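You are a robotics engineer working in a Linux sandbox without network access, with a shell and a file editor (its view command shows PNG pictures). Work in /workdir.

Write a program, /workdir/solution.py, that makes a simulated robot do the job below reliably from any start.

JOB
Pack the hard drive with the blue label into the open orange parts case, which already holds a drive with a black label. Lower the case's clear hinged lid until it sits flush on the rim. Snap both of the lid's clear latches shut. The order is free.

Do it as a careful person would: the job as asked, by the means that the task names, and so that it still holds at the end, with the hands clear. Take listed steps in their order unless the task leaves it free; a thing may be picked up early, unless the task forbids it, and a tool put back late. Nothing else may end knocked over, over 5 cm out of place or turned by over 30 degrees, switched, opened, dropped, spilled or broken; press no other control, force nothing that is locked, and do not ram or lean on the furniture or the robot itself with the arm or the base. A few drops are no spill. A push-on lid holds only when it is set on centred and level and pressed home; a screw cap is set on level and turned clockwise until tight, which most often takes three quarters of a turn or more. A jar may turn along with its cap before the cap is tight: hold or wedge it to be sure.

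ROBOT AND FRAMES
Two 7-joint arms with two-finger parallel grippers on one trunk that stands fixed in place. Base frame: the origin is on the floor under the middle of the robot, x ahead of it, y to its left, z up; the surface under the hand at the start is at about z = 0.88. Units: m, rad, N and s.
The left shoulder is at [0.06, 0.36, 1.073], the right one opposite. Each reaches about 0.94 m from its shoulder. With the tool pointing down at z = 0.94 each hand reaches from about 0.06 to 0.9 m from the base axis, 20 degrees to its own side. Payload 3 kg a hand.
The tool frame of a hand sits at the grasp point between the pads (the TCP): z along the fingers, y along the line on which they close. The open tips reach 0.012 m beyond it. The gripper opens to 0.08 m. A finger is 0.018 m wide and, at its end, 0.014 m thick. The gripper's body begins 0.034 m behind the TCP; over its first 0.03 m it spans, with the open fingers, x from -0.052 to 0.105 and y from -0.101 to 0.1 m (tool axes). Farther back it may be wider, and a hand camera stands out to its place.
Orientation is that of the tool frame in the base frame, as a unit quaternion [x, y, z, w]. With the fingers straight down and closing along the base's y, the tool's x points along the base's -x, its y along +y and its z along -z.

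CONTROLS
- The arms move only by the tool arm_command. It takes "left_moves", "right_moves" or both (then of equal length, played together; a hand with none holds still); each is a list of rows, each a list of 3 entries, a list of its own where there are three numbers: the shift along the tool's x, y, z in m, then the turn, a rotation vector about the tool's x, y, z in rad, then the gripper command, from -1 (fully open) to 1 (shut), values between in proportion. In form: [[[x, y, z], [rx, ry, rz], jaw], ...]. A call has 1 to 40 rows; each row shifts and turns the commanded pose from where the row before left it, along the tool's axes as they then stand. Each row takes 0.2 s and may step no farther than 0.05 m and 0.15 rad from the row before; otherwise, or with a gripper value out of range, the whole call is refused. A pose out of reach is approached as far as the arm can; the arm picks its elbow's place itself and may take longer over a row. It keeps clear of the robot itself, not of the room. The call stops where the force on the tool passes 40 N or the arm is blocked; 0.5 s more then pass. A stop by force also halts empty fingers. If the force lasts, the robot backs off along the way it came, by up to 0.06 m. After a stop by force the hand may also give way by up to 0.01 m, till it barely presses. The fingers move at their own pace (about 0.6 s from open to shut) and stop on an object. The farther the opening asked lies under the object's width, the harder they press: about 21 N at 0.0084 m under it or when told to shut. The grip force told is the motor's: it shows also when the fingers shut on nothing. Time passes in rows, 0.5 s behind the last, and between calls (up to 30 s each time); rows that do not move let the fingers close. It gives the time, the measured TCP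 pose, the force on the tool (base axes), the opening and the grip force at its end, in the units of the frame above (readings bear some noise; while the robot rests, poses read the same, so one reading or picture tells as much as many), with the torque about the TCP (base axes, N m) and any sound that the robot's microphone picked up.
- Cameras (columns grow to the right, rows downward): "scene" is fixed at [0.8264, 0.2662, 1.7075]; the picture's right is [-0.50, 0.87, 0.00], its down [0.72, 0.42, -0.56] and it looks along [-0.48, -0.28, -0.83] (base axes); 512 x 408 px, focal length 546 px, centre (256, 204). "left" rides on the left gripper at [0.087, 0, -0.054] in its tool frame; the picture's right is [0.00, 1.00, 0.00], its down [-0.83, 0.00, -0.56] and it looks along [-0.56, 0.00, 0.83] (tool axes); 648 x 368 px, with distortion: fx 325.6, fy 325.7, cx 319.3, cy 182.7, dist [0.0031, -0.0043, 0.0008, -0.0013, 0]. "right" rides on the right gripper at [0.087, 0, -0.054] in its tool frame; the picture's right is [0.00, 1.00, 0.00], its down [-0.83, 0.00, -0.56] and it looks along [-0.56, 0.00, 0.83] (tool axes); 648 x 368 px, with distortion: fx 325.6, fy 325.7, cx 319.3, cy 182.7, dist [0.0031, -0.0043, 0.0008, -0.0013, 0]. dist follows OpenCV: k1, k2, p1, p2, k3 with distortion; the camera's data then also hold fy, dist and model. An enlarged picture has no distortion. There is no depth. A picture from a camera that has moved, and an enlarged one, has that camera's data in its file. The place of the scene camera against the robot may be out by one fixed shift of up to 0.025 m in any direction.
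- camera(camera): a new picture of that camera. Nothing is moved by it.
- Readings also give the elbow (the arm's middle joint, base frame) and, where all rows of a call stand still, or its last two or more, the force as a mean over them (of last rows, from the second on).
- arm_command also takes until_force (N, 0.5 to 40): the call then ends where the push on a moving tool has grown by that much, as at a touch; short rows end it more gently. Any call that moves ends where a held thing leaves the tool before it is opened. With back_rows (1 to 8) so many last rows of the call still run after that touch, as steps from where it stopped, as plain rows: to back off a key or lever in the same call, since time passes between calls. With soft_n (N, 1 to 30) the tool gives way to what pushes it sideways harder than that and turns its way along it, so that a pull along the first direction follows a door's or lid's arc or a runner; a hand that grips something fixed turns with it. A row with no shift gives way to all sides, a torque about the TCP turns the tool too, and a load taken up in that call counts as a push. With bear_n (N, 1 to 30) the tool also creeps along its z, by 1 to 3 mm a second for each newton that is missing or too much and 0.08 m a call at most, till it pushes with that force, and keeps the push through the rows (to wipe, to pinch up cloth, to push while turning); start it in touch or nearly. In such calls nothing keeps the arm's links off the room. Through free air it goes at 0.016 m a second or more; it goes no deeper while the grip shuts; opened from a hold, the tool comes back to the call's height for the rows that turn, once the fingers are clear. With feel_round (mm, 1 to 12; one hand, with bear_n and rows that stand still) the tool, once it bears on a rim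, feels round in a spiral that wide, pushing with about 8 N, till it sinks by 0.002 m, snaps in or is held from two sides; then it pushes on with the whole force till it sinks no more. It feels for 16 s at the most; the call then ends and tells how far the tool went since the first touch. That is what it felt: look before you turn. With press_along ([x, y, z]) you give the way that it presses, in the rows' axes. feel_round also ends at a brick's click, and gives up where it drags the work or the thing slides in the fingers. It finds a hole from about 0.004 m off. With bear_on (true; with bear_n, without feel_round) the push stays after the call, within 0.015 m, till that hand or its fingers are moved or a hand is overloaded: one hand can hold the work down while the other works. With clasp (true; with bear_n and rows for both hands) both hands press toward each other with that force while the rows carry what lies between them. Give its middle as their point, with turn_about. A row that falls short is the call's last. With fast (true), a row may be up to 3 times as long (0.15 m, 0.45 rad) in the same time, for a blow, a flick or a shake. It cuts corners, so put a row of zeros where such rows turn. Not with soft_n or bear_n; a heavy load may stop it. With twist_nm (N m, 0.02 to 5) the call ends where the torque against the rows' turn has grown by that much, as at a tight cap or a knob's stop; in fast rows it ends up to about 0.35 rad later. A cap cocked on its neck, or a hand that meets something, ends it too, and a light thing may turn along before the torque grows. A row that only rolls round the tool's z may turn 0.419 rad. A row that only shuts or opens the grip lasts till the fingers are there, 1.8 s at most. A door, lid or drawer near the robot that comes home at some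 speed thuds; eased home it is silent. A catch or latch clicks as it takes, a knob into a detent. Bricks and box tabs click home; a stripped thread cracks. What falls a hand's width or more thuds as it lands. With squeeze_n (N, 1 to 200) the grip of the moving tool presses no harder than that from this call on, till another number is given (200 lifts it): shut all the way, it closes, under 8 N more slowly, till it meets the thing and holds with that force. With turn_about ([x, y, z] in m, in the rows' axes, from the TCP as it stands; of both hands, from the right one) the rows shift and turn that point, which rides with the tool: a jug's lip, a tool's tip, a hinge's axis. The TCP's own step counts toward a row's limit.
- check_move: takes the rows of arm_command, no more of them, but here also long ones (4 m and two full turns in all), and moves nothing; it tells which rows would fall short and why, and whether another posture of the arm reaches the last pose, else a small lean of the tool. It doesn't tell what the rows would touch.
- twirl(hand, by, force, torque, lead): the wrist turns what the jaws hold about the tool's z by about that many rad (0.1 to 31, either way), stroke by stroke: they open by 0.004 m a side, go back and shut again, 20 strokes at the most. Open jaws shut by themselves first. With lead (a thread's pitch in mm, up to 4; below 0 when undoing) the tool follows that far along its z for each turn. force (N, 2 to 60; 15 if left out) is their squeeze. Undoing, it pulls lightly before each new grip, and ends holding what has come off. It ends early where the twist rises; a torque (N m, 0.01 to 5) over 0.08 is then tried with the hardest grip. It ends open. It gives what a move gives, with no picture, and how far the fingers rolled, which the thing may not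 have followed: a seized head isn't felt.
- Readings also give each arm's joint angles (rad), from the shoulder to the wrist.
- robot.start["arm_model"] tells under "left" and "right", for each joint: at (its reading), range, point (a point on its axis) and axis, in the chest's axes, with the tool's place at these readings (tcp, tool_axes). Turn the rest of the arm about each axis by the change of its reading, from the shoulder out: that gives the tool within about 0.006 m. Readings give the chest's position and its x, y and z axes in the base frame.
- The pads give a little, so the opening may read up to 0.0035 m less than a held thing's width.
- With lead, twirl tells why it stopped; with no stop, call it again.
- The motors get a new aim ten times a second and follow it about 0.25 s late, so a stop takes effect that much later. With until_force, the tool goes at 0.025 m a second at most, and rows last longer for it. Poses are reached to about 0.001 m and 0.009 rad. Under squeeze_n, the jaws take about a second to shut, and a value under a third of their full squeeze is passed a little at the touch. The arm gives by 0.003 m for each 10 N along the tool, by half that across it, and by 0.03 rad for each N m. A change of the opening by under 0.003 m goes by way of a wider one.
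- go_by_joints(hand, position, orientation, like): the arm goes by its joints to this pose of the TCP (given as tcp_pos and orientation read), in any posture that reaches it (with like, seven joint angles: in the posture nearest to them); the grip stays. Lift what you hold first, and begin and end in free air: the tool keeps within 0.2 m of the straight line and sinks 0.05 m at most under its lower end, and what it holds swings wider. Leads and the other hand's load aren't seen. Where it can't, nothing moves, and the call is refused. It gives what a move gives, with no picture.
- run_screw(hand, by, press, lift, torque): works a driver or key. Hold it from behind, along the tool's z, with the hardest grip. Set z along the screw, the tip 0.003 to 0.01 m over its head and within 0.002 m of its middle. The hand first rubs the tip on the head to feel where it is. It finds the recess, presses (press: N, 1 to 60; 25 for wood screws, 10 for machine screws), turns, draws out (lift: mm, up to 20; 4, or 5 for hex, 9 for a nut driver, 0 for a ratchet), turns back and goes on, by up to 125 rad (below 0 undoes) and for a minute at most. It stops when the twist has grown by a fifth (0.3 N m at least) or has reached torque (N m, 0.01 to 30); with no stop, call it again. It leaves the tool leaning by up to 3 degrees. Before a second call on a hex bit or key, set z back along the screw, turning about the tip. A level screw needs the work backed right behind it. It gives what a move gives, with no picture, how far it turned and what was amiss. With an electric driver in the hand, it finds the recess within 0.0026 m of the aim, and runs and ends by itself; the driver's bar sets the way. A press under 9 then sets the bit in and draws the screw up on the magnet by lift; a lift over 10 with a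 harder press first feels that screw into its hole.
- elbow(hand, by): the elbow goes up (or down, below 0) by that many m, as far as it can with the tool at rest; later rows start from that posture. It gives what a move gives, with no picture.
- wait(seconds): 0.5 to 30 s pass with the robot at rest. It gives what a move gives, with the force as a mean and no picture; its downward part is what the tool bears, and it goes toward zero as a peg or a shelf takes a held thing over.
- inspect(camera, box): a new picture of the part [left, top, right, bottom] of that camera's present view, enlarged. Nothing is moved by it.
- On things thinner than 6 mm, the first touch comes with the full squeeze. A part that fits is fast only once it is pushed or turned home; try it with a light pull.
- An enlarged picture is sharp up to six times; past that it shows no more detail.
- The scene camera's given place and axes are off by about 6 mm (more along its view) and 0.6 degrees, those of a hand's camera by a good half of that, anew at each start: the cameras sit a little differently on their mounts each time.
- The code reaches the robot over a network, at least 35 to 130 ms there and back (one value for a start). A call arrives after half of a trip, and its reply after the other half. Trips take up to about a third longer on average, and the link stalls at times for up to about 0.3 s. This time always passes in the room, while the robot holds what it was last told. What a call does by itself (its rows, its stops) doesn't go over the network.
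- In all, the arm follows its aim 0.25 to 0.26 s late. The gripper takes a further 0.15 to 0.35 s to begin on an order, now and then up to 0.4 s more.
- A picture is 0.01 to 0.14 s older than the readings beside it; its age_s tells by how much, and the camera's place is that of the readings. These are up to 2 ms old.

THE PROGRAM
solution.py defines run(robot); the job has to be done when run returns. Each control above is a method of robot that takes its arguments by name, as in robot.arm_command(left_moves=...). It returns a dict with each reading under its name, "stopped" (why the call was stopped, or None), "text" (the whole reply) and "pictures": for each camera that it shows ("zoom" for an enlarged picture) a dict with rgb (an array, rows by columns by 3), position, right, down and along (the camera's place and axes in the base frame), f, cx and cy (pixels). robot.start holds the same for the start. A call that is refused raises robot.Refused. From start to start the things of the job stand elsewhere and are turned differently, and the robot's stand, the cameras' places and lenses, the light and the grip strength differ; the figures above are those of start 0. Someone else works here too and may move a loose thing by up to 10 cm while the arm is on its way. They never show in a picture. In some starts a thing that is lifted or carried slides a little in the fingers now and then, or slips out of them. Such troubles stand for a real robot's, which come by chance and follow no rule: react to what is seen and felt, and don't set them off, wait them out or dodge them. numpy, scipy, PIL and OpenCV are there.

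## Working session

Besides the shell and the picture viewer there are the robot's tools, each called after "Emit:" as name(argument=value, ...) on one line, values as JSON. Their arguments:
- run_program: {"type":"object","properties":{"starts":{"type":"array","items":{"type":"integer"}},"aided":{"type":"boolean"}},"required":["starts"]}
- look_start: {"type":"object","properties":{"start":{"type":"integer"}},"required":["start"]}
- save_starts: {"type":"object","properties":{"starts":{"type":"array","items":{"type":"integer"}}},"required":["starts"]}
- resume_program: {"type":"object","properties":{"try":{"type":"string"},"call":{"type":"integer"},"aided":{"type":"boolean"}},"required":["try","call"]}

Start 0 reads:
time: 0.0
left_tcp_pos: [0.503, 0.3171, 1.213]
left_orientation: [0.0, 1.0, 0.0, 0.0]
left_force: [-0.1, -0.1, 0.4]
left_wrist_torque: [0.04, 0.01, 0.0]
left_opening: 0.0799
left_grip_force: 0.0
left_joint angles: [0.014, -0.363, 0.068, 2.087, 0.024, 1.417, 0.075]
left_elbow: [0.0268, 0.3533, 1.4005]
right_tcp_pos: [0.4795, -0.0742, 1.2668]
right_orientation: [0.0, 1.0, 0.0, 0.0]
right_force: [0.6, 0.8, -0.5]
right_wrist_torque: [0.02, -0.01, 0.03]
right_opening: 0.0802
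right_grip_force: 0.0
right_joint angles: [0.504, -0.15, 0.086, 1.738, 0.012, 1.555, 0.588]
right_elbow: [0.0871, -0.3386, 1.3986]
chest position: [-0.0, 0.0, 1.073]
chest axes: [[1.0, 0.0, 0.0], [0.0, 1.0, 0.0], [0.0, 0.0, 1.0]]
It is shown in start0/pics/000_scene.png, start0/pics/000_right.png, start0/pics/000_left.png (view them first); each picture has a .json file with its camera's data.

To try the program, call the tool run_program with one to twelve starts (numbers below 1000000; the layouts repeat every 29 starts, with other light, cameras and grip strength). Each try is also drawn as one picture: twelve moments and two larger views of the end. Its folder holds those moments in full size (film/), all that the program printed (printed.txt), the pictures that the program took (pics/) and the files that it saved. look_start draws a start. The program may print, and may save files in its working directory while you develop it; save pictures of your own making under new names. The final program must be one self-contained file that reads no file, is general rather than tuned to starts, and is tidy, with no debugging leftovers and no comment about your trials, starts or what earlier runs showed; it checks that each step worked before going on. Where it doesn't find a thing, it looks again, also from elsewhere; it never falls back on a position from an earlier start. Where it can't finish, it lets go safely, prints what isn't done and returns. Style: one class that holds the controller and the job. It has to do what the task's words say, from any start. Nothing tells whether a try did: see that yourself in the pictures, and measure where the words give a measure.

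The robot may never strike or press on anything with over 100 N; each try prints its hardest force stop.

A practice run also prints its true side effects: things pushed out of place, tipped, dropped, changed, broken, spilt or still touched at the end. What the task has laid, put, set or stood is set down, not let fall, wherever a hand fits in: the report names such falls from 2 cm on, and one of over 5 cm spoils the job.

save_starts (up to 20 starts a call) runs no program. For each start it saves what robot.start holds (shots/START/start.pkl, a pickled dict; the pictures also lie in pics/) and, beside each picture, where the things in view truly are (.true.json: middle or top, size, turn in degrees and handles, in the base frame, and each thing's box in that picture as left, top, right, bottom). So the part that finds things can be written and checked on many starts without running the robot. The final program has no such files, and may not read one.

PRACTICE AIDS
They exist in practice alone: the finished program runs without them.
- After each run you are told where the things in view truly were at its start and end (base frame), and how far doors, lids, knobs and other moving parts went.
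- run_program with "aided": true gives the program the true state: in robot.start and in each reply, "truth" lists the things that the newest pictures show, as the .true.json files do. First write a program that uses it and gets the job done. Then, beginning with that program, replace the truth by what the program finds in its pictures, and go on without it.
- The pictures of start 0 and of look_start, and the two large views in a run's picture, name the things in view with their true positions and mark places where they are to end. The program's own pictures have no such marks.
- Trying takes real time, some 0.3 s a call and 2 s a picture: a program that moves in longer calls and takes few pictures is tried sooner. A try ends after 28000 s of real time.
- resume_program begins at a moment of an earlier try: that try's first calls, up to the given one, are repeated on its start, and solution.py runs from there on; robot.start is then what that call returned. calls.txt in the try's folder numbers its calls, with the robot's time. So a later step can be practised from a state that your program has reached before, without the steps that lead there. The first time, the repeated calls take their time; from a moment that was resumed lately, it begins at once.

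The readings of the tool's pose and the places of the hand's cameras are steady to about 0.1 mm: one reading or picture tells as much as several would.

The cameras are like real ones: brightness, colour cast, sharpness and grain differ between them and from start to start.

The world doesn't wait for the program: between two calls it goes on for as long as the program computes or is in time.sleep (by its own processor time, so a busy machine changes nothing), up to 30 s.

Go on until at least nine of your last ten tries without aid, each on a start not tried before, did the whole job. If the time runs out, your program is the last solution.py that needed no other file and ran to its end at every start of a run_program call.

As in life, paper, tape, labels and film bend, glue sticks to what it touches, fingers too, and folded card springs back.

```bash
cd /workdir; ls -laR . | head -50; for f in start0/pics/*.json; do echo $f; cat $f; echo; done; nproc; python3 -V; pip list 2>/dev/null
```

```text
.:
total 16
drwxr-xr-x  4 agent agent 4096 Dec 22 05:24 .
drwxr-xr-x 22 root  root  4096 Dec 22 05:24 ..
drwxr-xr-x  2 agent agent 4096 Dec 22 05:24 pics
drwxr-xr-x  3 agent agent 4096 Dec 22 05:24 start0

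./pics:
total 8
drwxr-xr-x 2 agent agent 4096 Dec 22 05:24 .
drwxr-xr-x 4 agent agent 4096 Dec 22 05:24 ..

./start0:
total 12
drwxr-xr-x 3 agent agent 4096 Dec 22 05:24 .
drwxr-xr-x 4 agent agent 4096 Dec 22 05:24 ..
drwxr-xr-x 2 agent agent 4096 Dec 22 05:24 pics

./start0/pics:
total 1136
drwxr-xr-x 2 agent agent   4096 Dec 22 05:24 .
drwxr-xr-x 3 agent agent   4096 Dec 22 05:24 ..
-rw-r--r-- 1 agent agent    273 Jan  1  1970 000_left.json
-rw-r--r-- 1 agent agent 368661 Jan  1  1970 000_left.png
-rw-r--r-- 1 agent agent    271 Jan  1  1970 000_right.json
-rw-r--r-- 1 agent agent 412171 Jan  1  1970 000_right.png
-rw-r--r-- 1 agent agent    198 Jan  1  1970 000_scene.json
-rw-r--r-- 1 agent agent 354827 Jan  1  1970 000_scene.png
start0/pics/000_left.json
{"position": [0.417, 0.3177, 1.2658], "right": [-0.0011, 1.0, 0.0013], "down": [0.8271, 0.0001, 0.5622], "along": [0.5622, 0.0017, -0.8271], "f": 325.6, "cx": 319.3, "cy": 182.7, "fy": 325.7, "dist": [0.0031, -0.0043, 0.0008, -0.0013, 0], "model": "radial", "age_s": 0.116}
start0/pics/000_right.json
{"position": [0.3939, -0.0737, 1.3196], "right": [-0.0009, 1.0, 0.0014], "down": [0.827, -0.0, 0.5622], "along": [0.5622, 0.0016, -0.827], "f": 325.6, "cx": 319.3, "cy": 182.7, "fy": 325.7, "dist": [0.0031, -0.0043, 0.0008, -0.0013, 0], "model": "radial", "age_s": 0.122}
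start0/pics/000_scene.json
{"position": [0.8264, 0.2662, 1.7075], "right": [-0.5007, 0.8656, 0.0], "down": [0.7186, 0.4156, -0.5575], "along": [-0.4826, -0.2791, -0.8302], "f": 545.6, "cx": 256.0, "cy": 204.0, "age_s": 0.121}
2
Python 3.13.15
```

View /workdir/start0/pics/000_scene.png

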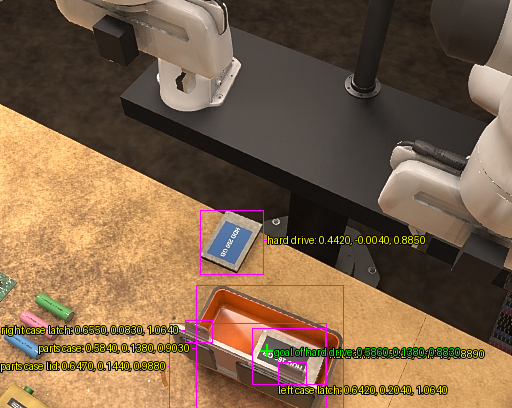

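View /workdir/start0/pics/000_right.png

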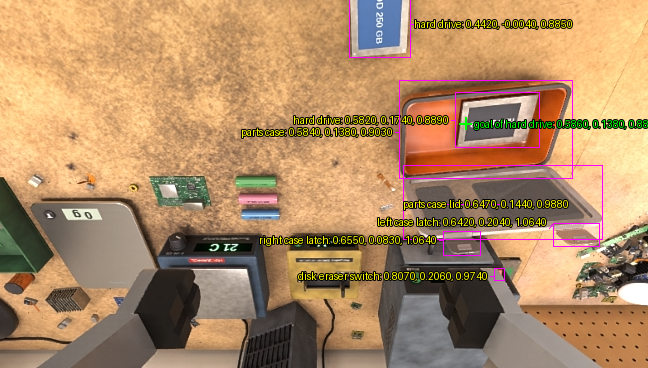

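View /workdir/start0/pics/000_left.png

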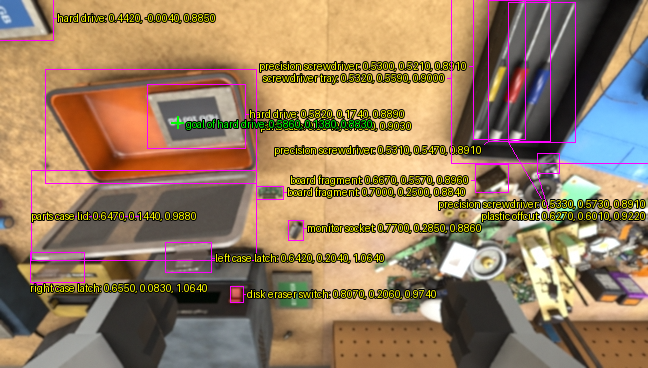

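Emit:
save_starts(starts=[0,1,2,3,4,5,6,7,8,9,10,11,12,13,14,15,16,17,18,19])

```text
shots/0: start.pkl, pics/000_scene.true.json, pics/000_right.true.json, pics/000_left.true.json
shots/1: start.pkl, pics/000_scene.true.json, pics/000_right.true.json, pics/000_left.true.json
shots/2: start.pkl, pics/000_scene.true.json, pics/000_right.true.json, pics/000_left.true.json
shots/3: start.pkl, pics/000_scene.true.json, pics/000_right.true.json, pics/000_left.true.json
shots/4: start.pkl, pics/000_scene.true.json, pics/000_right.true.json, pics/000_left.true.json
shots/5: start.pkl, pics/000_scene.true.json, pics/000_right.true.json, pics/000_left.true.json
shots/6: start.pkl, pics/000_scene.true.json, pics/000_right.true.json, pics/000_left.true.json
shots/7: start.pkl, pics/000_scene.true.json, pics/000_right.true.json, pics/000_left.true.json
shots/8: start.pkl, pics/000_scene.true.json, pics/000_right.true.json, pics/000_left.true.json
shots/9: start.pkl, pics/000_scene.true.json, pics/000_right.true.json, pics/000_left.true.json
shots/10: start.pkl, pics/000_scene.true.json, pics/000_right.true.json, pics/000_left.true.json
shots/11: start.pkl, pics/000_scene.true.json, pics/000_right.true.json, pics/000_left.true.json
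shots/12: start.pkl, pics/000_scene.true.json, pics/000_right.true.json, pics/000_left.true.json
shots/13: start.pkl, pics/000_scene.true.json, pics/000_right.true.json, pics/000_left.true.json
shots/14: start.pkl, pics/000_scene.true.json, pics/000_right.true.json, pics/000_left.true.json
shots/15: start.pkl, pics/000_scene.true.json, pics/000_right.true.json, pics/000_left.true.json
shots/16: start.pkl, pics/000_scene.true.json, pics/000_right.true.json, pics/000_left.true.json
shots/17: start.pkl, pics/000_scene.true.json, pics/000_right.true.json, pics/000_left.true.json
shots/18: start.pkl, pics/000_scene.true.json, pics/000_right.true.json, pics/000_left.true.json
shots/19: start.pkl, pics/000_scene.true.json, pics/000_right.true.json, pics/000_left.true.json
```

```bash
cd /workdir; ls -R shots | head -40; python3 -c "
import numpy, scipy, cv2, PIL
print(numpy.__version__, scipy.__version__, cv2.__version__, PIL.__version__)"; free -g
```

```text
shots:
0
1
10
11
12
13
14
15
16
17
18
19
2
3
4
5
6
7
8
9

shots/0:
pics
start.pkl

shots/0/pics:
000_left.json
000_left.png
000_left.true.json
000_right.json
000_right.png
000_right.true.json
000_scene.json
000_scene.png
000_scene.true.json

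shots/1:
pics
start.pkl
2.3.5 1.16.1 4.12.0 12.3.0
               total        used        free      shared  buff/cache   available
Mem:               3           0           3           0           0           3
Swap:              0           0           0
```

Emit:
save_starts(starts=[20,21,22,23,24,25,26,27,28])

```text
shots/20: start.pkl, pics/000_scene.true.json, pics/000_right.true.json, pics/000_left.true.json
shots/21: start.pkl, pics/000_scene.true.json, pics/000_right.true.json, pics/000_left.true.json
shots/22: start.pkl, pics/000_scene.true.json, pics/000_right.true.json, pics/000_left.true.json
shots/23: start.pkl, pics/000_scene.true.json, pics/000_right.true.json, pics/000_left.true.json
shots/24: start.pkl, pics/000_scene.true.json, pics/000_right.true.json, pics/000_left.true.json
shots/25: start.pkl, pics/000_scene.true.json, pics/000_right.true.json, pics/000_left.true.json
shots/26: start.pkl, pics/000_scene.true.json, pics/000_right.true.json, pics/000_left.true.json
shots/27: start.pkl, pics/000_scene.true.json, pics/000_right.true.json, pics/000_left.true.json
shots/28: start.pkl, pics/000_scene.true.json, pics/000_right.true.json, pics/000_left.true.json
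```

```bash
cd /workdir; cat shots/0/pics/000_right.true.json; echo; python3 -c "
import pickle
s=pickle.load(open('shots/0/start.pkl','rb'))
for k,v in s.items():
    if k=='pictures':
        for c,p in v.items(): print(c,{a:(b if a!='rgb' else b.shape) for a,b in p.items()})
    else: print(k,':',v)
"
```

```text
{"time_s": 0.0, "things": [{"name": "hard drive", "centre": [0.442, -0.004, 0.885], "size": [0.1, 0.07, 0.01], "yaw": 4.0, "tilt": 0, "foot_top_z": [0.88, 0.889], "box": [349, -9, 410, 57]}, {"name": "orange parts case", "top": [0.586, 0.138, 0.883], "size": [0.176, 0.092], "yaw": -84.0}, {"name": "parts case lid", "centre": [0.647, 0.144, 0.988], "handles": [[0.65, 0.145, 1.046]], "moves": "turns", "axis": [-0.1, 0.99, 0.0], "pivot": [0.644, 0.144, 0.93], "now": 92.0, "shut_open": [0.0, 92.0], "box": [403, 165, 602, 239]}, {"name": "left case latch", "centre": [0.642, 0.204, 1.064], "handles": [[0.642, 0.204, 1.073]], "moves": "turns", "axis": [-0.1, 0.99, 0.0], "pivot": [0.644, 0.204, 1.049], "now": 80.0, "shut_open": [0.0, 80.0], "box": [553, 223, 599, 246]}, {"name": "right case latch", "centre": [0.655, 0.083, 1.064], "handles": [[0.654, 0.083, 1.073]], "moves": "turns", "axis": [-0.1, 0.99, 0.0], "pivot": [0.656, 0.083, 1.049], "now": 80.0, "shut_open": [0.0, 80.0], "box": [443, 231, 480, 255]}, {"name": "hard drive", "centre": [0.582, 0.174, 0.889], "size": [0.1, 0.07, 0.01], "yaw": -84.0, "tilt": 0, "foot_top_z": [0.884, 0.893], "box": [455, 92, 539, 147]}, {"name": "parts case", "centre": [0.584, 0.138, 0.903], "size": [0.2, 0.117, 0.047], "yaw": -84.0, "tilt": 0, "foot_top_z": [0.88, 0.927], "box": [399, 80, 572, 178]}, {"name": "precision screwdriver", "centre": [0.53, 0.521, 0.891], "size": [0.013, 0.154, 0.013], "yaw": -93.0, "tilt": 0, "foot_top_z":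 [0.884, 0.897]}, {"name": "board fragment", "centre": [0.7, 0.25, 0.884], "size": [0.036, 0.019, 0.009], "yaw": -90.0, "tilt": 0, "foot_top_z": [0.88, 0.889]}, {"name": "precision screwdriver", "centre": [0.531, 0.547, 0.891], "size": [0.013, 0.154, 0.013], "yaw": -93.0, "tilt": 0, "foot_top_z": [0.884, 0.897]}, {"name": "disk eraser switch", "centre": [0.807, 0.206, 0.974], "handles": [[0.802, 0.206, 0.972]], "moves": "turns", "axis": [0.0, 1.0, 0.0], "pivot": [0.814, 0.206, 0.977], "now": -22.0, "shut_open": [-22.0, 22.0], "box": [494, 268, 504, 280]}, {"name": "screwdriver tray", "centre": [0.532, 0.559, 0.9], "size": [0.116, 0.186, 0.04], "yaw": -93.0, "tilt": 0, "foot_top_z": [0.88, 0.919]}, {"name": "precision screwdriver", "centre": [0.533, 0.573, 0.891], "size": [0.013, 0.154, 0.013], "yaw": -93.0, "tilt": 0, "foot_top_z": [0.884, 0.897]}, {"name": "monitor socket", "centre": [0.77, 0.285, 0.886], "size": [0.031, 0.013, 0.012], "yaw": -23.0, "tilt": 0, "foot_top_z": [0.88, 0.892]}, {"name": "plastic offcut", "centre": [0.627, 0.601, 0.922], "size": [0.022, 0.017, 0.005], "yaw": -145.0, "tilt": 0, "foot_top_z": [0.919, 0.924]}, {"name": "board fragment", "centre": [0.667, 0.557, 0.896], "size": [0.036, 0.032, 0.007], "yaw": 131.0, "tilt": 90, "foot_top_z": [0.88, 0.912]}]}
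stopped : None
text : time: 0.0
left_tcp_pos: [0.503, 0.3171, 1.213]
left_orientation: [0.0, 1.0, 0.0, 0.0]
left_force: [-0.1, -0.1, 0.4]
left_wrist_torque: [0.04, 0.01, 0.0]
left_opening: 0.0799
left_grip_force: 0.0
left_joint angles: [0.014, -0.363, 0.068, 2.087, 0.024, 1.417, 0.075]
left_elbow: [0.0268, 0.3533, 1.4005]
right_tcp_pos: [0.4795, -0.0742, 1.2668]
right_orientation: [0.0, 1.0, 0.0, 0.0]
right_force: [0.6, 0.8, -0.5]
right_wrist_torque: [0.02, -0.01, 0.03]
right_opening: 0.0802
right_grip_force: 0.0
right_joint angles: [0.504, -0.15, 0.086, 1.738, 0.012, 1.555, 0.588]
right_elbow: [0.0871, -0.3386, 1.3986]
chest position: [-0.0, 0.0, 1.073]
chest axes: [[1.0, 0.0, 0.0], [0.0, 1.0, 0.0], [0.0, 0.0, 1.0]]
time : 0.0
left_tcp_pos : [0.503, 0.3171, 1.213]
left_orientation : [0.0, 1.0, 0.0, 0.0]
left_force : [-0.1, -0.1, 0.4]
left_wrist_torque : [0.04, 0.01, 0.0]
left_opening : 0.0799
left_grip_force : 0.0
left_joint angles : [0.014, -0.363, 0.068, 2.087, 0.024, 1.417, 0.075]
left_elbow : [0.0268, 0.3533, 1.4005]
right_tcp_pos : [0.4795, -0.0742, 1.2668]
right_orientation : [0.0, 1.0, 0.0, 0.0]
right_force : [0.6, 0.8, -0.5]
right_wrist_torque : [0.02, -0.01, 0.03]
right_opening : 0.0802
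right_grip_force : 0.0
right_joint angles : [0.504, -0.15, 0.086, 1.738, 0.012, 1.555, 0.588]
right_elbow : [0.0871, -0.3386, 1.3986]
chest position : [-0.0, 0.0, 1.073]
chest axes : [[1.0, 0.0, 0.0], [0.0, 1.0, 0.0], [0.0, 0.0, 1.0]]
scene {'position': array([0.8264, 0.2662, 1.7075]), 'right': array([-0.5007,  0.8656,  0.    ]), 'down': array([ 0.7186,  0.4156, -0.5575]), 'along': array([-0.4826, -0.2791, -0.8302]), 'f': 545.6, 'cx': 256.0, 'cy': 204.0, 'age_s': 0.121, 'rgb': (408, 512, 3)}
right {'position': array([ 0.3939, -0.0737,  1.3196]), 'right': array([-9.0e-04,  1.0e+00,  1.4e-03]), 'down': array([ 0.827 , -0.    ,  0.5622]), 'along': array([ 0.5622,  0.0016, -0.827 ]), 'f': 325.6, 'cx': 319.3, 'cy': 182.7, 'fy': 325.7, 'dist': array([ 0.0031, -0.0043,  0.0008, -0.0013,  0.    ]), 'model': 'radial', 'age_s': 0.122, 'rgb': (368, 648, 3)}
left {'position': array([0.417 , 0.3177, 1.2658]), 'right': array([-0.0011,  1.    ,  0.0013]), 'down': array([8.271e-01, 1.000e-04, 5.622e-01]), 'along': array([ 0.5622,  0.0017, -0.8271]), 'f': 325.6, 'cx': 319.3, 'cy': 182.7, 'fy': 325.7, 'dist': array([ 0.0031, -0.0043,  0.0008, -0.0013,  0.    ]), 'model': 'radial', 'age_s': 0.116, 'rgb': (368, 648, 3)}
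arm_model : {'left': {'at': [0.01414, -0.36355, 0.06859, 2.08776, 0.02478, 1.41651, 0.07453], 'range': [[-2.86234, 2.86234], [-1.72788, 1.72788], [-2.86234, 2.86234], [0.10472, 3.03687], [-2.86234, 2.86234], [-0.57596, 3.12414], [-3.64774, 2.07694]], 'point': [[0.06, 0.36, 0.0], [0.06, 0.36, 0.0], [-0.0524, 0.3616, 0.2953], [0.0245, 0.3548, 0.3246], [0.4154, 0.3237, 0.3471], [0.4154, 0.3237, 0.3471], [0.5031, 0.3171, 0.2401]], 'axis': [[0.0, 0.0, -1.0], [0.0141, 0.9999, 0.0], [0.3555, -0.005, -0.9346], [0.0781, 0.9966, 0.0244], [-0.9854, 0.0735, 0.1536], [0.0743, 0.9972, 0.0], [-0.0001, 0.0, 1.0]], 'slides': [False, False, False, False, False, False, False], 'tcp': [0.5031, 0.3171, 0.1401], 'tool_axes': [[-1.0, -0.0001, -0.0001], [-0.0001, 1.0, 0.0], [0.0001, 0.0, -1.0]]}, 'right': {'at': [0.5044, -0.15097, 0.08465, 1.73782, 0.01274, 1.55422, 0.58783], 'range': [[-2.86234, 2.86234], [-1.72788, 1.72788], [-2.86234, 2.86234], [0.10472, 3.03687], [-2.86234, 2.86234], [-0.57596, 3.12414], [-3.64774, 2.07694]], 'point': [[0.06, -0.36, 0.0], [0.06, -0.36, 0.0], [0.0184, -0.383, 0.3124], [0.0862, -0.3376, 0.3248], [0.4062, -0.123, 0.4009], [0.4062, -0.123, 0.4009], [0.4794, -0.0742, 0.2939]], 'axis': [[0.0, 0.0, 1.0], [-0.4833, 0.8755, 0.0], [-0.1316, -0.0727, 0.9886], [-0.5547, 0.8319, -0.0127], [0.832, 0.5545, -0.0165], [-0.5546, 0.8321, 0.0], [0.0, 0.0, -1.0]], 'slides': [False, False, False, False, False, False, False], 'tcp': [0.4794, -0.0742, 0.1939], 'tool_axes': [[-1.0, -0.0001, 0.0], [-0.0001, 1.0, 0.0], [0.0, 0.0, -1.0]]}}
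```

```bash
cd /workdir; cat > tab.py <<'E'
import json,pickle,glob
for s in range(29):
    th=[]
    for c in ['scene','right','left']:
        for t in json.load(open(f'shots/{s}/pics/000_{c}.true.json'))['things']:
            t.pop('box',None)
            if t not in th: th.append(t)
    st=pickle.load(open(f'shots/{s}/start.pkl','rb'))
    print(s,'L',st['left_tcp_pos'],'R',st['right_tcp_pos'],'chest',st['chest position'], st['pictures']['scene']['position'])
    for t in th:
        if t['name'] in('hard drive','parts case'): print('   ',t['name'],t['centre'],t['size'],t['yaw'],t['foot_top_z'])
        if t['name'] in('parts case lid',): print('   ',t['name'],t['pivot'],t['axis'],t['now'],t['shut_open'])
        if 'latch' in t['name']: print('   ',t['name'],t['pivot'],t['now'],t['shut_open'])
E
python3 tab.py
python3 -c "
from PIL import Image
for k in range(3):
    im=Image.new('RGB',(512*4,408*3))
    for i in range(12):
        s=k*12+i
        if s<29: im.paste(Image.open(f'shots/{s}/pics/000_scene.png'),(512*(i%4),408*(i//4)))
    im.save(f'pics/m{k}.png')
"
```

```text
0 L [0.503, 0.3171, 1.213] R [0.4795, -0.0742, 1.2668] chest [-0.0, 0.0, 1.073] [0.8264 0.2662 1.7075]
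    hard drive [0.442, -0.004, 0.885] [0.1, 0.07, 0.01] 4.0 [0.88, 0.889]
    parts case lid [0.644, 0.144, 0.93] [-0.1, 0.99, 0.0] 92.0 [0.0, 92.0]
    left case latch [0.644, 0.204, 1.049] 80.0 [0.0, 80.0]
    right case latch [0.656, 0.083, 1.049] 80.0 [0.0, 80.0]
    hard drive [0.582, 0.174, 0.889] [0.1, 0.07, 0.01] -84.0 [0.884, 0.893]
    parts case [0.584, 0.138, 0.903] [0.2, 0.117, 0.047] -84.0 [0.88, 0.927]
1 L [0.4964, 0.4029, 1.2891] R [0.6087, -0.0943, 1.2134] chest [0.0, -0.0, 1.0728] [ 1.0402 -0.1337  1.6983]
    hard drive [0.486, -0.337, 0.885] [0.1, 0.07, 0.01] -179.0 [0.88, 0.889]
    parts case lid [0.547, 0.206, 0.93] [-0.57, 0.82, 0.0] 92.0 [0.0, 92.0]
    left case latch [0.517, 0.259, 1.049] 80.0 [0.0, 80.0]
    right case latch [0.587, 0.159, 1.049] 80.0 [0.0, 80.0]
2 L [0.4498, 0.3803, 1.2332] R [0.4834, -0.0415, 1.212] chest [-0.0001, -0.0, 1.073] [ 0.7755 -0.562   1.5576]
    hard drive [0.479, -0.239, 0.885] [0.1, 0.07, 0.01] 43.0 [0.88, 0.889]
    parts case lid [0.467, 0.232, 0.93] [-0.68, -0.73, 0.0] 92.0 [0.0, 92.0]
    left case latch [0.422, 0.193, 1.049] 80.0 [0.0, 80.0]
    right case latch [0.505, 0.282, 1.049] 80.0 [0.0, 80.0]
    hard drive [0.486, 0.167, 0.889] [0.1, 0.07, 0.01] 47.0 [0.884, 0.893]
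    parts case [0.512, 0.191, 0.903] [0.2, 0.117, 0.047] 47.0 [0.88, 0.927]
3 L [0.3464, 0.4739, 1.3049] R [0.4083, 0.0415, 1.3092] chest [-0.0001, -0.0001, 1.0729] [0.7524 0.7108 1.5094]
    hard drive [0.399, -0.083, 0.885] [0.1, 0.07, 0.01] -97.0 [0.88, 0.889]
    parts case lid [0.399, 0.313, 0.93] [-0.17, -0.99, 0.0] 92.0 [0.0, 92.0]
    left case latch [0.383, 0.255, 1.049] 80.0 [0.0, 80.0]
    right case latch [0.403, 0.375, 1.049] 80.0 [0.0, 80.0]
4 L [0.5851, 0.361, 1.3115] R [0.5338, -0.1195, 1.2663] chest [0.0002, -0.0, 1.0731] [0.3378 0.7124 1.6349]
    hard drive [0.565, -0.225, 0.885] [0.1, 0.07, 0.01] 96.0 [0.88, 0.889]
    parts case lid [0.454, 0.084, 0.93] [-0.27, -0.96, 0.0] 92.0 [0.0, 92.0]
    left case latch [0.432, 0.028, 1.049] 80.0 [0.0, 80.0]
    right case latch [0.465, 0.146, 1.049] 80.0 [0.0, 80.0]
    hard drive [0.5, 0.034, 0.889] [0.1, 0.07, 0.01] 74.0 [0.884, 0.893]
    parts case [0.512, 0.068, 0.903] [0.2, 0.117, 0.047] 74.0 [0.88, 0.927]
5 L [0.5013, 0.4557, 1.2657] R [0.4844, -0.027, 1.311] chest [0.0, 0.0001, 1.0731] [0.9075 0.3367 1.745 ]
    hard drive [0.455, -0.247, 0.885] [0.1, 0.07, 0.01] 61.0 [0.88, 0.889]
    parts case lid [0.441, 0.185, 0.93] [-0.41, -0.91, 0.0] 92.0 [0.0, 92.0]
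    left case latch [0.411, 0.133, 1.049] 80.0 [0.0, 80.0]
    right case latch [0.46, 0.245, 1.049] 80.0 [0.0, 80.0]
6 L [0.5679, 0.2757, 1.2128] R [0.596, -0.3222, 1.2154] chest [-0.0001, 0.0002, 1.0729] [ 0.9918 -0.3068  1.5439]
    hard drive [0.43, -0.231, 0.885] [0.1, 0.07, 0.01] 167.0 [0.88, 0.889]
    parts case lid [0.484, -0.019, 0.93] [0.99, 0.11, 0.0] 92.0 [0.0, 92.0]
    left case latch [0.544, -0.018, 1.049] 80.0 [0.0, 80.0]
    right case latch [0.423, -0.032, 1.049] 80.0 [0.0, 80.0]
7 L [0.5582, 0.4016, 1.2577] R [0.485, -0.0113, 1.2782] chest [-0.0001, -0.0001, 1.0728] [0.3311 0.8155 1.5198]
    hard drive [0.366, -0.214, 0.885] [0.1, 0.07, 0.01] 177.0 [0.88, 0.889]
    parts case lid [0.351, 0.132, 0.93] [0.64, -0.77, 0.0] 92.0 [0.0, 92.0]
    left case latch [0.385, 0.082, 1.049] 80.0 [0.0, 80.0]
    right case latch [0.307, 0.176, 1.049] 80.0 [0.0, 80.0]
8 L [0.3999, 0.3263, 1.3103] R [0.6265, -0.1663, 1.2488] chest [0.0001, -0.0001, 1.0731] [ 1.0464 -0.1325  1.6372]
    hard drive [0.679, -0.058, 0.885] [0.1, 0.07, 0.01] -28.0 [0.88, 0.889]
    parts case lid [0.487, 0.1, 0.93] [0.72, -0.69, 0.0] 92.0 [0.0, 92.0]
    left case latch [0.526, 0.054, 1.049] 80.0 [0.0, 80.0]
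    right case latch [0.438, 0.138, 1.049] 80.0 [0.0, 80.0]
9 L [0.4848, 0.0178, 1.2906] R [0.4981, -0.4482, 1.2955] chest [-0.0001, -0.0001, 1.073] [0.7961 0.0121 1.7039]
    hard drive [0.503, -0.386, 0.885] [0.1, 0.07, 0.01] 177.0 [0.88, 0.889]
    parts case lid [0.476, -0.159, 0.93] [0.98, 0.19, 0.0] 92.0 [0.0, 92.0]
    left case latch [0.536, -0.154, 1.049] 80.0 [0.0, 80.0]
    right case latch [0.416, -0.177, 1.049] 80.0 [0.0, 80.0]
    parts case [0.465, -0.1, 0.903] [0.2, 0.117, 0.047] -169.0 [0.88, 0.927]
    hard drive [0.5, -0.095, 0.889] [0.1, 0.07, 0.01] -169.0 [0.884, 0.893]
10 L [0.5218, 0.2127, 1.2394] R [0.578, -0.2222, 1.2417] chest [0.0002, -0.0001, 1.073] [ 0.8528 -0.4181  1.7437]
    hard drive [0.55, -0.361, 0.885] [0.1, 0.07, 0.01] -172.0 [0.88, 0.889]
    parts case lid [0.528, 0.079, 0.93] [-0.2, 0.98, 0.0] 92.0 [0.0, 92.0]
    left case latch [0.522, 0.139, 1.049] 80.0 [0.0, 80.0]
    right case latch [0.546, 0.02, 1.049] 80.0 [0.0, 80.0]
    hard drive [0.464, 0.103, 0.889] [0.1, 0.07, 0.01] -79.0 [0.884, 0.893]
    parts case [0.469, 0.067, 0.903] [0.2, 0.117, 0.047] -79.0 [0.88, 0.927]
11 L [0.4192, 0.3082, 1.2581] R [0.5429, -0.1685, 1.2787] chest [-0.0, -0.0, 1.0729] [ 0.8865 -0.1435  1.7532]
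    hard drive [0.556, -0.213, 0.885] [0.1, 0.07, 0.01] 3.0 [0.88, 0.889]
    parts case lid [0.539, 0.167, 0.93] [-1.0, -0.03, 0.0] 92.0 [0.0, 92.0]
    left case latch [0.479, 0.171, 1.049] 80.0 [0.0, 80.0]
    right case latch [0.601, 0.175, 1.049] 80.0 [0.0, 80.0]
    hard drive [0.505, 0.108, 0.889] [0.1, 0.07, 0.01] 2.0 [0.884, 0.893]
    parts case [0.541, 0.106, 0.903] [0.2, 0.117, 0.047] 2.0 [0.88, 0.927]
12 L [0.421, 0.3201, 1.248] R [0.5892, -0.0737, 1.2084] chest [-0.0001, 0.0, 1.0731] [0.654  0.6142 1.584 ]
    hard drive [0.457, -0.174, 0.885] [0.1, 0.07, 0.01] 50.0 [0.88, 0.889]
    parts case lid [0.429, 0.138, 0.93] [0.58, -0.81, 0.0] 92.0 [0.0, 92.0]
    left case latch [0.459, 0.086, 1.049] 80.0 [0.0, 80.0]
    right case latch [0.388, 0.185, 1.049] 80.0 [0.0, 80.0]
    parts case [0.478, 0.173, 0.903] [0.2, 0.117, 0.047] 126.0 [0.88, 0.927]
    hard drive [0.497, 0.143, 0.889] [0.1, 0.07, 0.01] 126.0 [0.884, 0.893]
13 L [0.4667, 0.1328, 1.2448] R [0.6089, -0.3098, 1.2202] chest [-0.0001, 0.0002, 1.0729] [ 0.9105 -0.0749  1.7368]
    hard drive [0.518, -0.398, 0.885] [0.1, 0.07, 0.01] 72.0 [0.88, 0.889]
    parts case lid [0.466, -0.017, 0.93] [0.86, -0.51, 0.0] 92.0 [0.0, 92.0]
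    left case latch [0.515, -0.053, 1.049] 80.0 [0.0, 80.0]
    right case latch [0.41, 0.009, 1.049] 80.0 [0.0, 80.0]
    parts case [0.497, 0.035, 0.903] [0.2, 0.117, 0.047] 149.0 [0.88, 0.927]
    hard drive [0.527, 0.015, 0.889] [0.1, 0.07, 0.01] 149.0 [0.884, 0.893]
14 L [0.4838, 0.4965, 1.2471] R [0.4851, -0.0058, 1.2217] chest [0.0, -0.0001, 1.0729] [0.8889 0.0501 1.6657]
    hard drive [0.431, -0.066, 0.885] [0.1, 0.07, 0.01] -12.0 [0.88, 0.889]
    parts case lid [0.38, 0.196, 0.93] [-0.59, -0.8, 0.0] 92.0 [0.0, 92.0]
    left case latch [0.34, 0.152, 1.049] 80.0 [0.0, 80.0]
    right case latch [0.412, 0.25, 1.049] 80.0 [0.0, 80.0]
    hard drive [0.406, 0.133, 0.889] [0.1, 0.07, 0.01] 54.0 [0.884, 0.893]
    parts case [0.429, 0.16, 0.903] [0.2, 0.117, 0.047] 54.0 [0.88, 0.927]
15 L [0.4216, 0.3279, 1.2803] R [0.4831, -0.0449, 1.3141] chest [-0.0, -0.0001, 1.0729] [0.9088 0.0197 1.7673]
    hard drive [0.456, -0.17, 0.885] [0.1, 0.07, 0.01] -113.0 [0.88, 0.889]
    parts case lid [0.622, 0.256, 0.93] [0.06, 1.0, 0.0] 92.0 [0.0, 92.0]
    left case latch [0.632, 0.316, 1.049] 80.0 [0.0, 80.0]
    right case latch [0.624, 0.194, 1.049] 80.0 [0.0, 80.0]
    parts case [0.562, 0.26, 0.903] [0.2, 0.117, 0.047] -94.0 [0.88, 0.927]
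    hard drive [0.566, 0.296, 0.889] [0.1, 0.07, 0.01] -94.0 [0.884, 0.893]
16 L [0.6273, 0.0838, 1.2057] R [0.4229, -0.349, 1.2736] chest [0.0, -0.0, 1.073] [ 0.8156 -0.6632  1.5252]
    hard drive [0.364, -0.36, 0.885] [0.1, 0.07, 0.01] 88.0 [0.88, 0.889]
    parts case lid [0.405, -0.067, 0.93] [-0.97, -0.23, 0.0] 92.0 [0.0, 92.0]
    left case latch [0.345, -0.074, 1.049] 80.0 [0.0, 80.0]
    right case latch [0.464, -0.046, 1.049] 80.0 [0.0, 80.0]
17 L [0.5474, 0.1081, 1.2813] R [0.492, -0.3311, 1.2592] chest [0.0001, 0.0001, 1.0729] [ 0.0535 -0.7458  1.5303]
    hard drive [0.504, -0.385, 0.885] [0.1, 0.07, 0.01] -127.0 [0.88, 0.889]
    parts case lid [0.549, -0.041, 0.93] [-0.11, 0.99, 0.0] 92.0 [0.0, 92.0]
    left case latch [0.548, 0.019, 1.049] 80.0 [0.0, 80.0]
    right case latch [0.562, -0.102, 1.049] 80.0 [0.0, 80.0]
    hard drive [0.487, -0.012, 0.889] [0.1, 0.07, 0.01] -83.0 [0.884, 0.893]
    parts case [0.489, -0.048, 0.903] [0.2, 0.117, 0.047] -83.0 [0.88, 0.927]
18 L [0.3402, 0.4153, 1.2677] R [0.4847, -0.0241, 1.2679] chest [0.0002, 0.0, 1.0731] [1.0525 0.1982 1.629 ]
    hard drive [0.462, -0.252, 0.885] [0.1, 0.07, 0.01] 114.0 [0.88, 0.889]
    parts case lid [0.568, 0.273, 0.93] [0.42, 0.91, 0.0] 92.0 [0.0, 92.0]
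    left case latch [0.598, 0.324, 1.049] 80.0 [0.0, 80.0]
    right case latch [0.547, 0.214, 1.049] 80.0 [0.0, 80.0]
    parts case [0.513, 0.298, 0.903] [0.2, 0.117, 0.047] -115.0 [0.88, 0.927]
    hard drive [0.53, 0.33, 0.889] [0.1, 0.07, 0.01] -115.0 [0.884, 0.893]
19 L [0.6414, 0.2351, 1.2181] R [0.5913, -0.3368, 1.2404] chest [-0.0002, -0.0001, 1.0728] [ 0.959  -0.1359  1.6847]
    hard drive [0.505, -0.21, 0.885] [0.1, 0.07, 0.01] -172.0 [0.88, 0.889]
    parts case lid [0.441, -0.007, 0.93] [0.6, -0.8, 0.0] 92.0 [0.0, 92.0]
    left case latch [0.472, -0.059, 1.049] 80.0 [0.0, 80.0]
    right case latch [0.398, 0.039, 1.049] 80.0 [0.0, 80.0]
20 L [0.3963, 0.3635, 1.2268] R [0.4838, 0.0341, 1.2598] chest [-0.0, -0.0001, 1.073] [ 0.7694 -0.7834  1.6318]
    hard drive [0.403, -0.072, 0.885] [0.1, 0.07, 0.01] -177.0 [0.88, 0.889]
    parts case lid [0.532, 0.252, 0.93] [-0.58, 0.81, 0.0] 92.0 [0.0, 92.0]
    left case latch [0.502, 0.304, 1.049] 80.0 [0.0, 80.0]
    right case latch [0.573, 0.205, 1.049] 80.0 [0.0, 80.0]
    hard drive [0.464, 0.247, 0.889] [0.1, 0.07, 0.01] -54.0 [0.884, 0.893]
    parts case [0.483, 0.217, 0.903] [0.2, 0.117, 0.047] -54.0 [0.88, 0.927]
21 L [0.5077, 0.3886, 1.2105] R [0.5564, -0.0459, 1.2088] chest [-0.0, 0.0001, 1.073] [ 0.5693 -0.7401  1.6236]
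    hard drive [0.611, -0.328, 0.885] [0.1, 0.07, 0.01] -93.0 [0.88, 0.889]
    parts case lid [0.426, 0.16, 0.93] [-0.33, -0.94, 0.0] 92.0 [0.0, 92.0]
    left case latch [0.401, 0.105, 1.049] 80.0 [0.0, 80.0]
    right case latch [0.441, 0.22, 1.049] 80.0 [0.0, 80.0]
    hard drive [0.469, 0.107, 0.889] [0.1, 0.07, 0.01] 71.0 [0.884, 0.893]
    parts case [0.483, 0.14, 0.903] [0.2, 0.117, 0.047] 71.0 [0.88, 0.927]
22 L [0.5503, 0.4132, 1.2171] R [0.5926, -0.1324, 1.2136] chest [0.0, -0.0, 1.073] [ 0.8741 -0.2703  1.58  ]
    hard drive [0.499, -0.07, 0.885] [0.1, 0.07, 0.01] -80.0 [0.88, 0.889]
    parts case lid [0.496, 0.143, 0.93] [-1.0, -0.09, 0.0] 92.0 [0.0, 92.0]
    left case latch [0.435, 0.143, 1.049] 80.0 [0.0, 80.0]
    right case latch [0.557, 0.155, 1.049] 80.0 [0.0, 80.0]
23 L [0.574, 0.278, 1.2655] R [0.6256, -0.2594, 1.2064] chest [0.0, -0.0, 1.0728] [ 0.8998 -0.0214  1.7393]
    hard drive [0.492, -0.216, 0.885] [0.1, 0.07, 0.01] 54.0 [0.88, 0.889]
    parts case lid [0.523, 0.036, 0.93] [0.19, 0.98, 0.0] 92.0 [0.0, 92.0]
    left case latch [0.54, 0.094, 1.049] 80.0 [0.0, 80.0]
    right case latch [0.517, -0.026, 1.049] 80.0 [0.0, 80.0]
24 L [0.4379, 0.2999, 1.2687] R [0.6043, -0.128, 1.2531] chest [0.0, -0.0, 1.073] [0.9198 0.1501 1.6487]
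    hard drive [0.46, -0.122, 0.885] [0.1, 0.07, 0.01] -81.0 [0.88, 0.889]
    parts case lid [0.532, 0.069, 0.93] [0.11, 0.99, 0.0] 92.0 [0.0, 92.0]
    left case latch [0.544, 0.128, 1.049] 80.0 [0.0, 80.0]
    right case latch [0.531, 0.007, 1.049] 80.0 [0.0, 80.0]
25 L [0.3601, 0.4354, 1.3001] R [0.4849, -0.0165, 1.2611] chest [0.0001, -0.0001, 1.0729] [0.763  0.46   1.7022]
    hard drive [0.474, -0.116, 0.885] [0.1, 0.07, 0.01] 176.0 [0.88, 0.889]
    parts case lid [0.454, 0.216, 0.93] [0.03, 1.0, 0.0] 92.0 [0.0, 92.0]
    left case latch [0.462, 0.276, 1.049] 80.0 [0.0, 80.0]
    right case latch [0.459, 0.154, 1.049] 80.0 [0.0, 80.0]
    parts case [0.394, 0.218, 0.903] [0.2, 0.117, 0.047] -92.0 [0.88, 0.927]
26 L [0.3913, 0.4661, 1.2795] R [0.406, 0.0623, 1.2955] chest [0.0, 0.0, 1.073] [ 0.8123 -0.361   1.5134]
    hard drive [0.531, -0.015, 0.885] [0.1, 0.07, 0.01] 104.0 [0.88, 0.889]
    parts case lid [0.429, 0.265, 0.93] [-0.5, -0.86, 0.0] 92.0 [0.0, 92.0]
    left case latch [0.393, 0.216, 1.049] 80.0 [0.0, 80.0]
    right case latch [0.455, 0.322, 1.049] 80.0 [0.0, 80.0]
    hard drive [0.461, 0.205, 0.889] [0.1, 0.07, 0.01] 60.0 [0.884, 0.893]
    parts case [0.481, 0.235, 0.903] [0.2, 0.117, 0.047] 60.0 [0.88, 0.927]
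27 L [0.5898, 0.2141, 1.2126] R [0.6055, -0.296, 1.2845] chest [-0.0, -0.0001, 1.073] [8.3410e-01 6.0000e-04 1.7476e+00]
    hard drive [0.392, -0.3, 0.885] [0.1, 0.07, 0.01] 126.0 [0.88, 0.889]
    parts case lid [0.415, 0.034, 0.93] [-0.91, -0.42, 0.0] 92.0 [0.0, 92.0]
    left case latch [0.358, 0.014, 1.049] 80.0 [0.0, 80.0]
    right case latch [0.468, 0.065, 1.049] 80.0 [0.0, 80.0]
    hard drive [0.82, 0.225, 0.885] [0.1, 0.07, 0.01] 0.0 [0.88, 0.889]
28 L [0.4391, 0.5268, 1.2206] R [0.5384, -0.0276, 1.2573] chest [-0.0, -0.0001, 1.0729] [ 0.9158 -0.3135  1.5789]
    hard drive [0.531, -0.088, 0.885] [0.1, 0.07, 0.01] 142.0 [0.88, 0.889]
    parts case lid [0.518, 0.238, 0.93] [0.16, 0.99, 0.0] 92.0 [0.0, 92.0]
    left case latch [0.534, 0.296, 1.049] 80.0 [0.0, 80.0]
    right case latch [0.514, 0.176, 1.049] 80.0 [0.0, 80.0]
```

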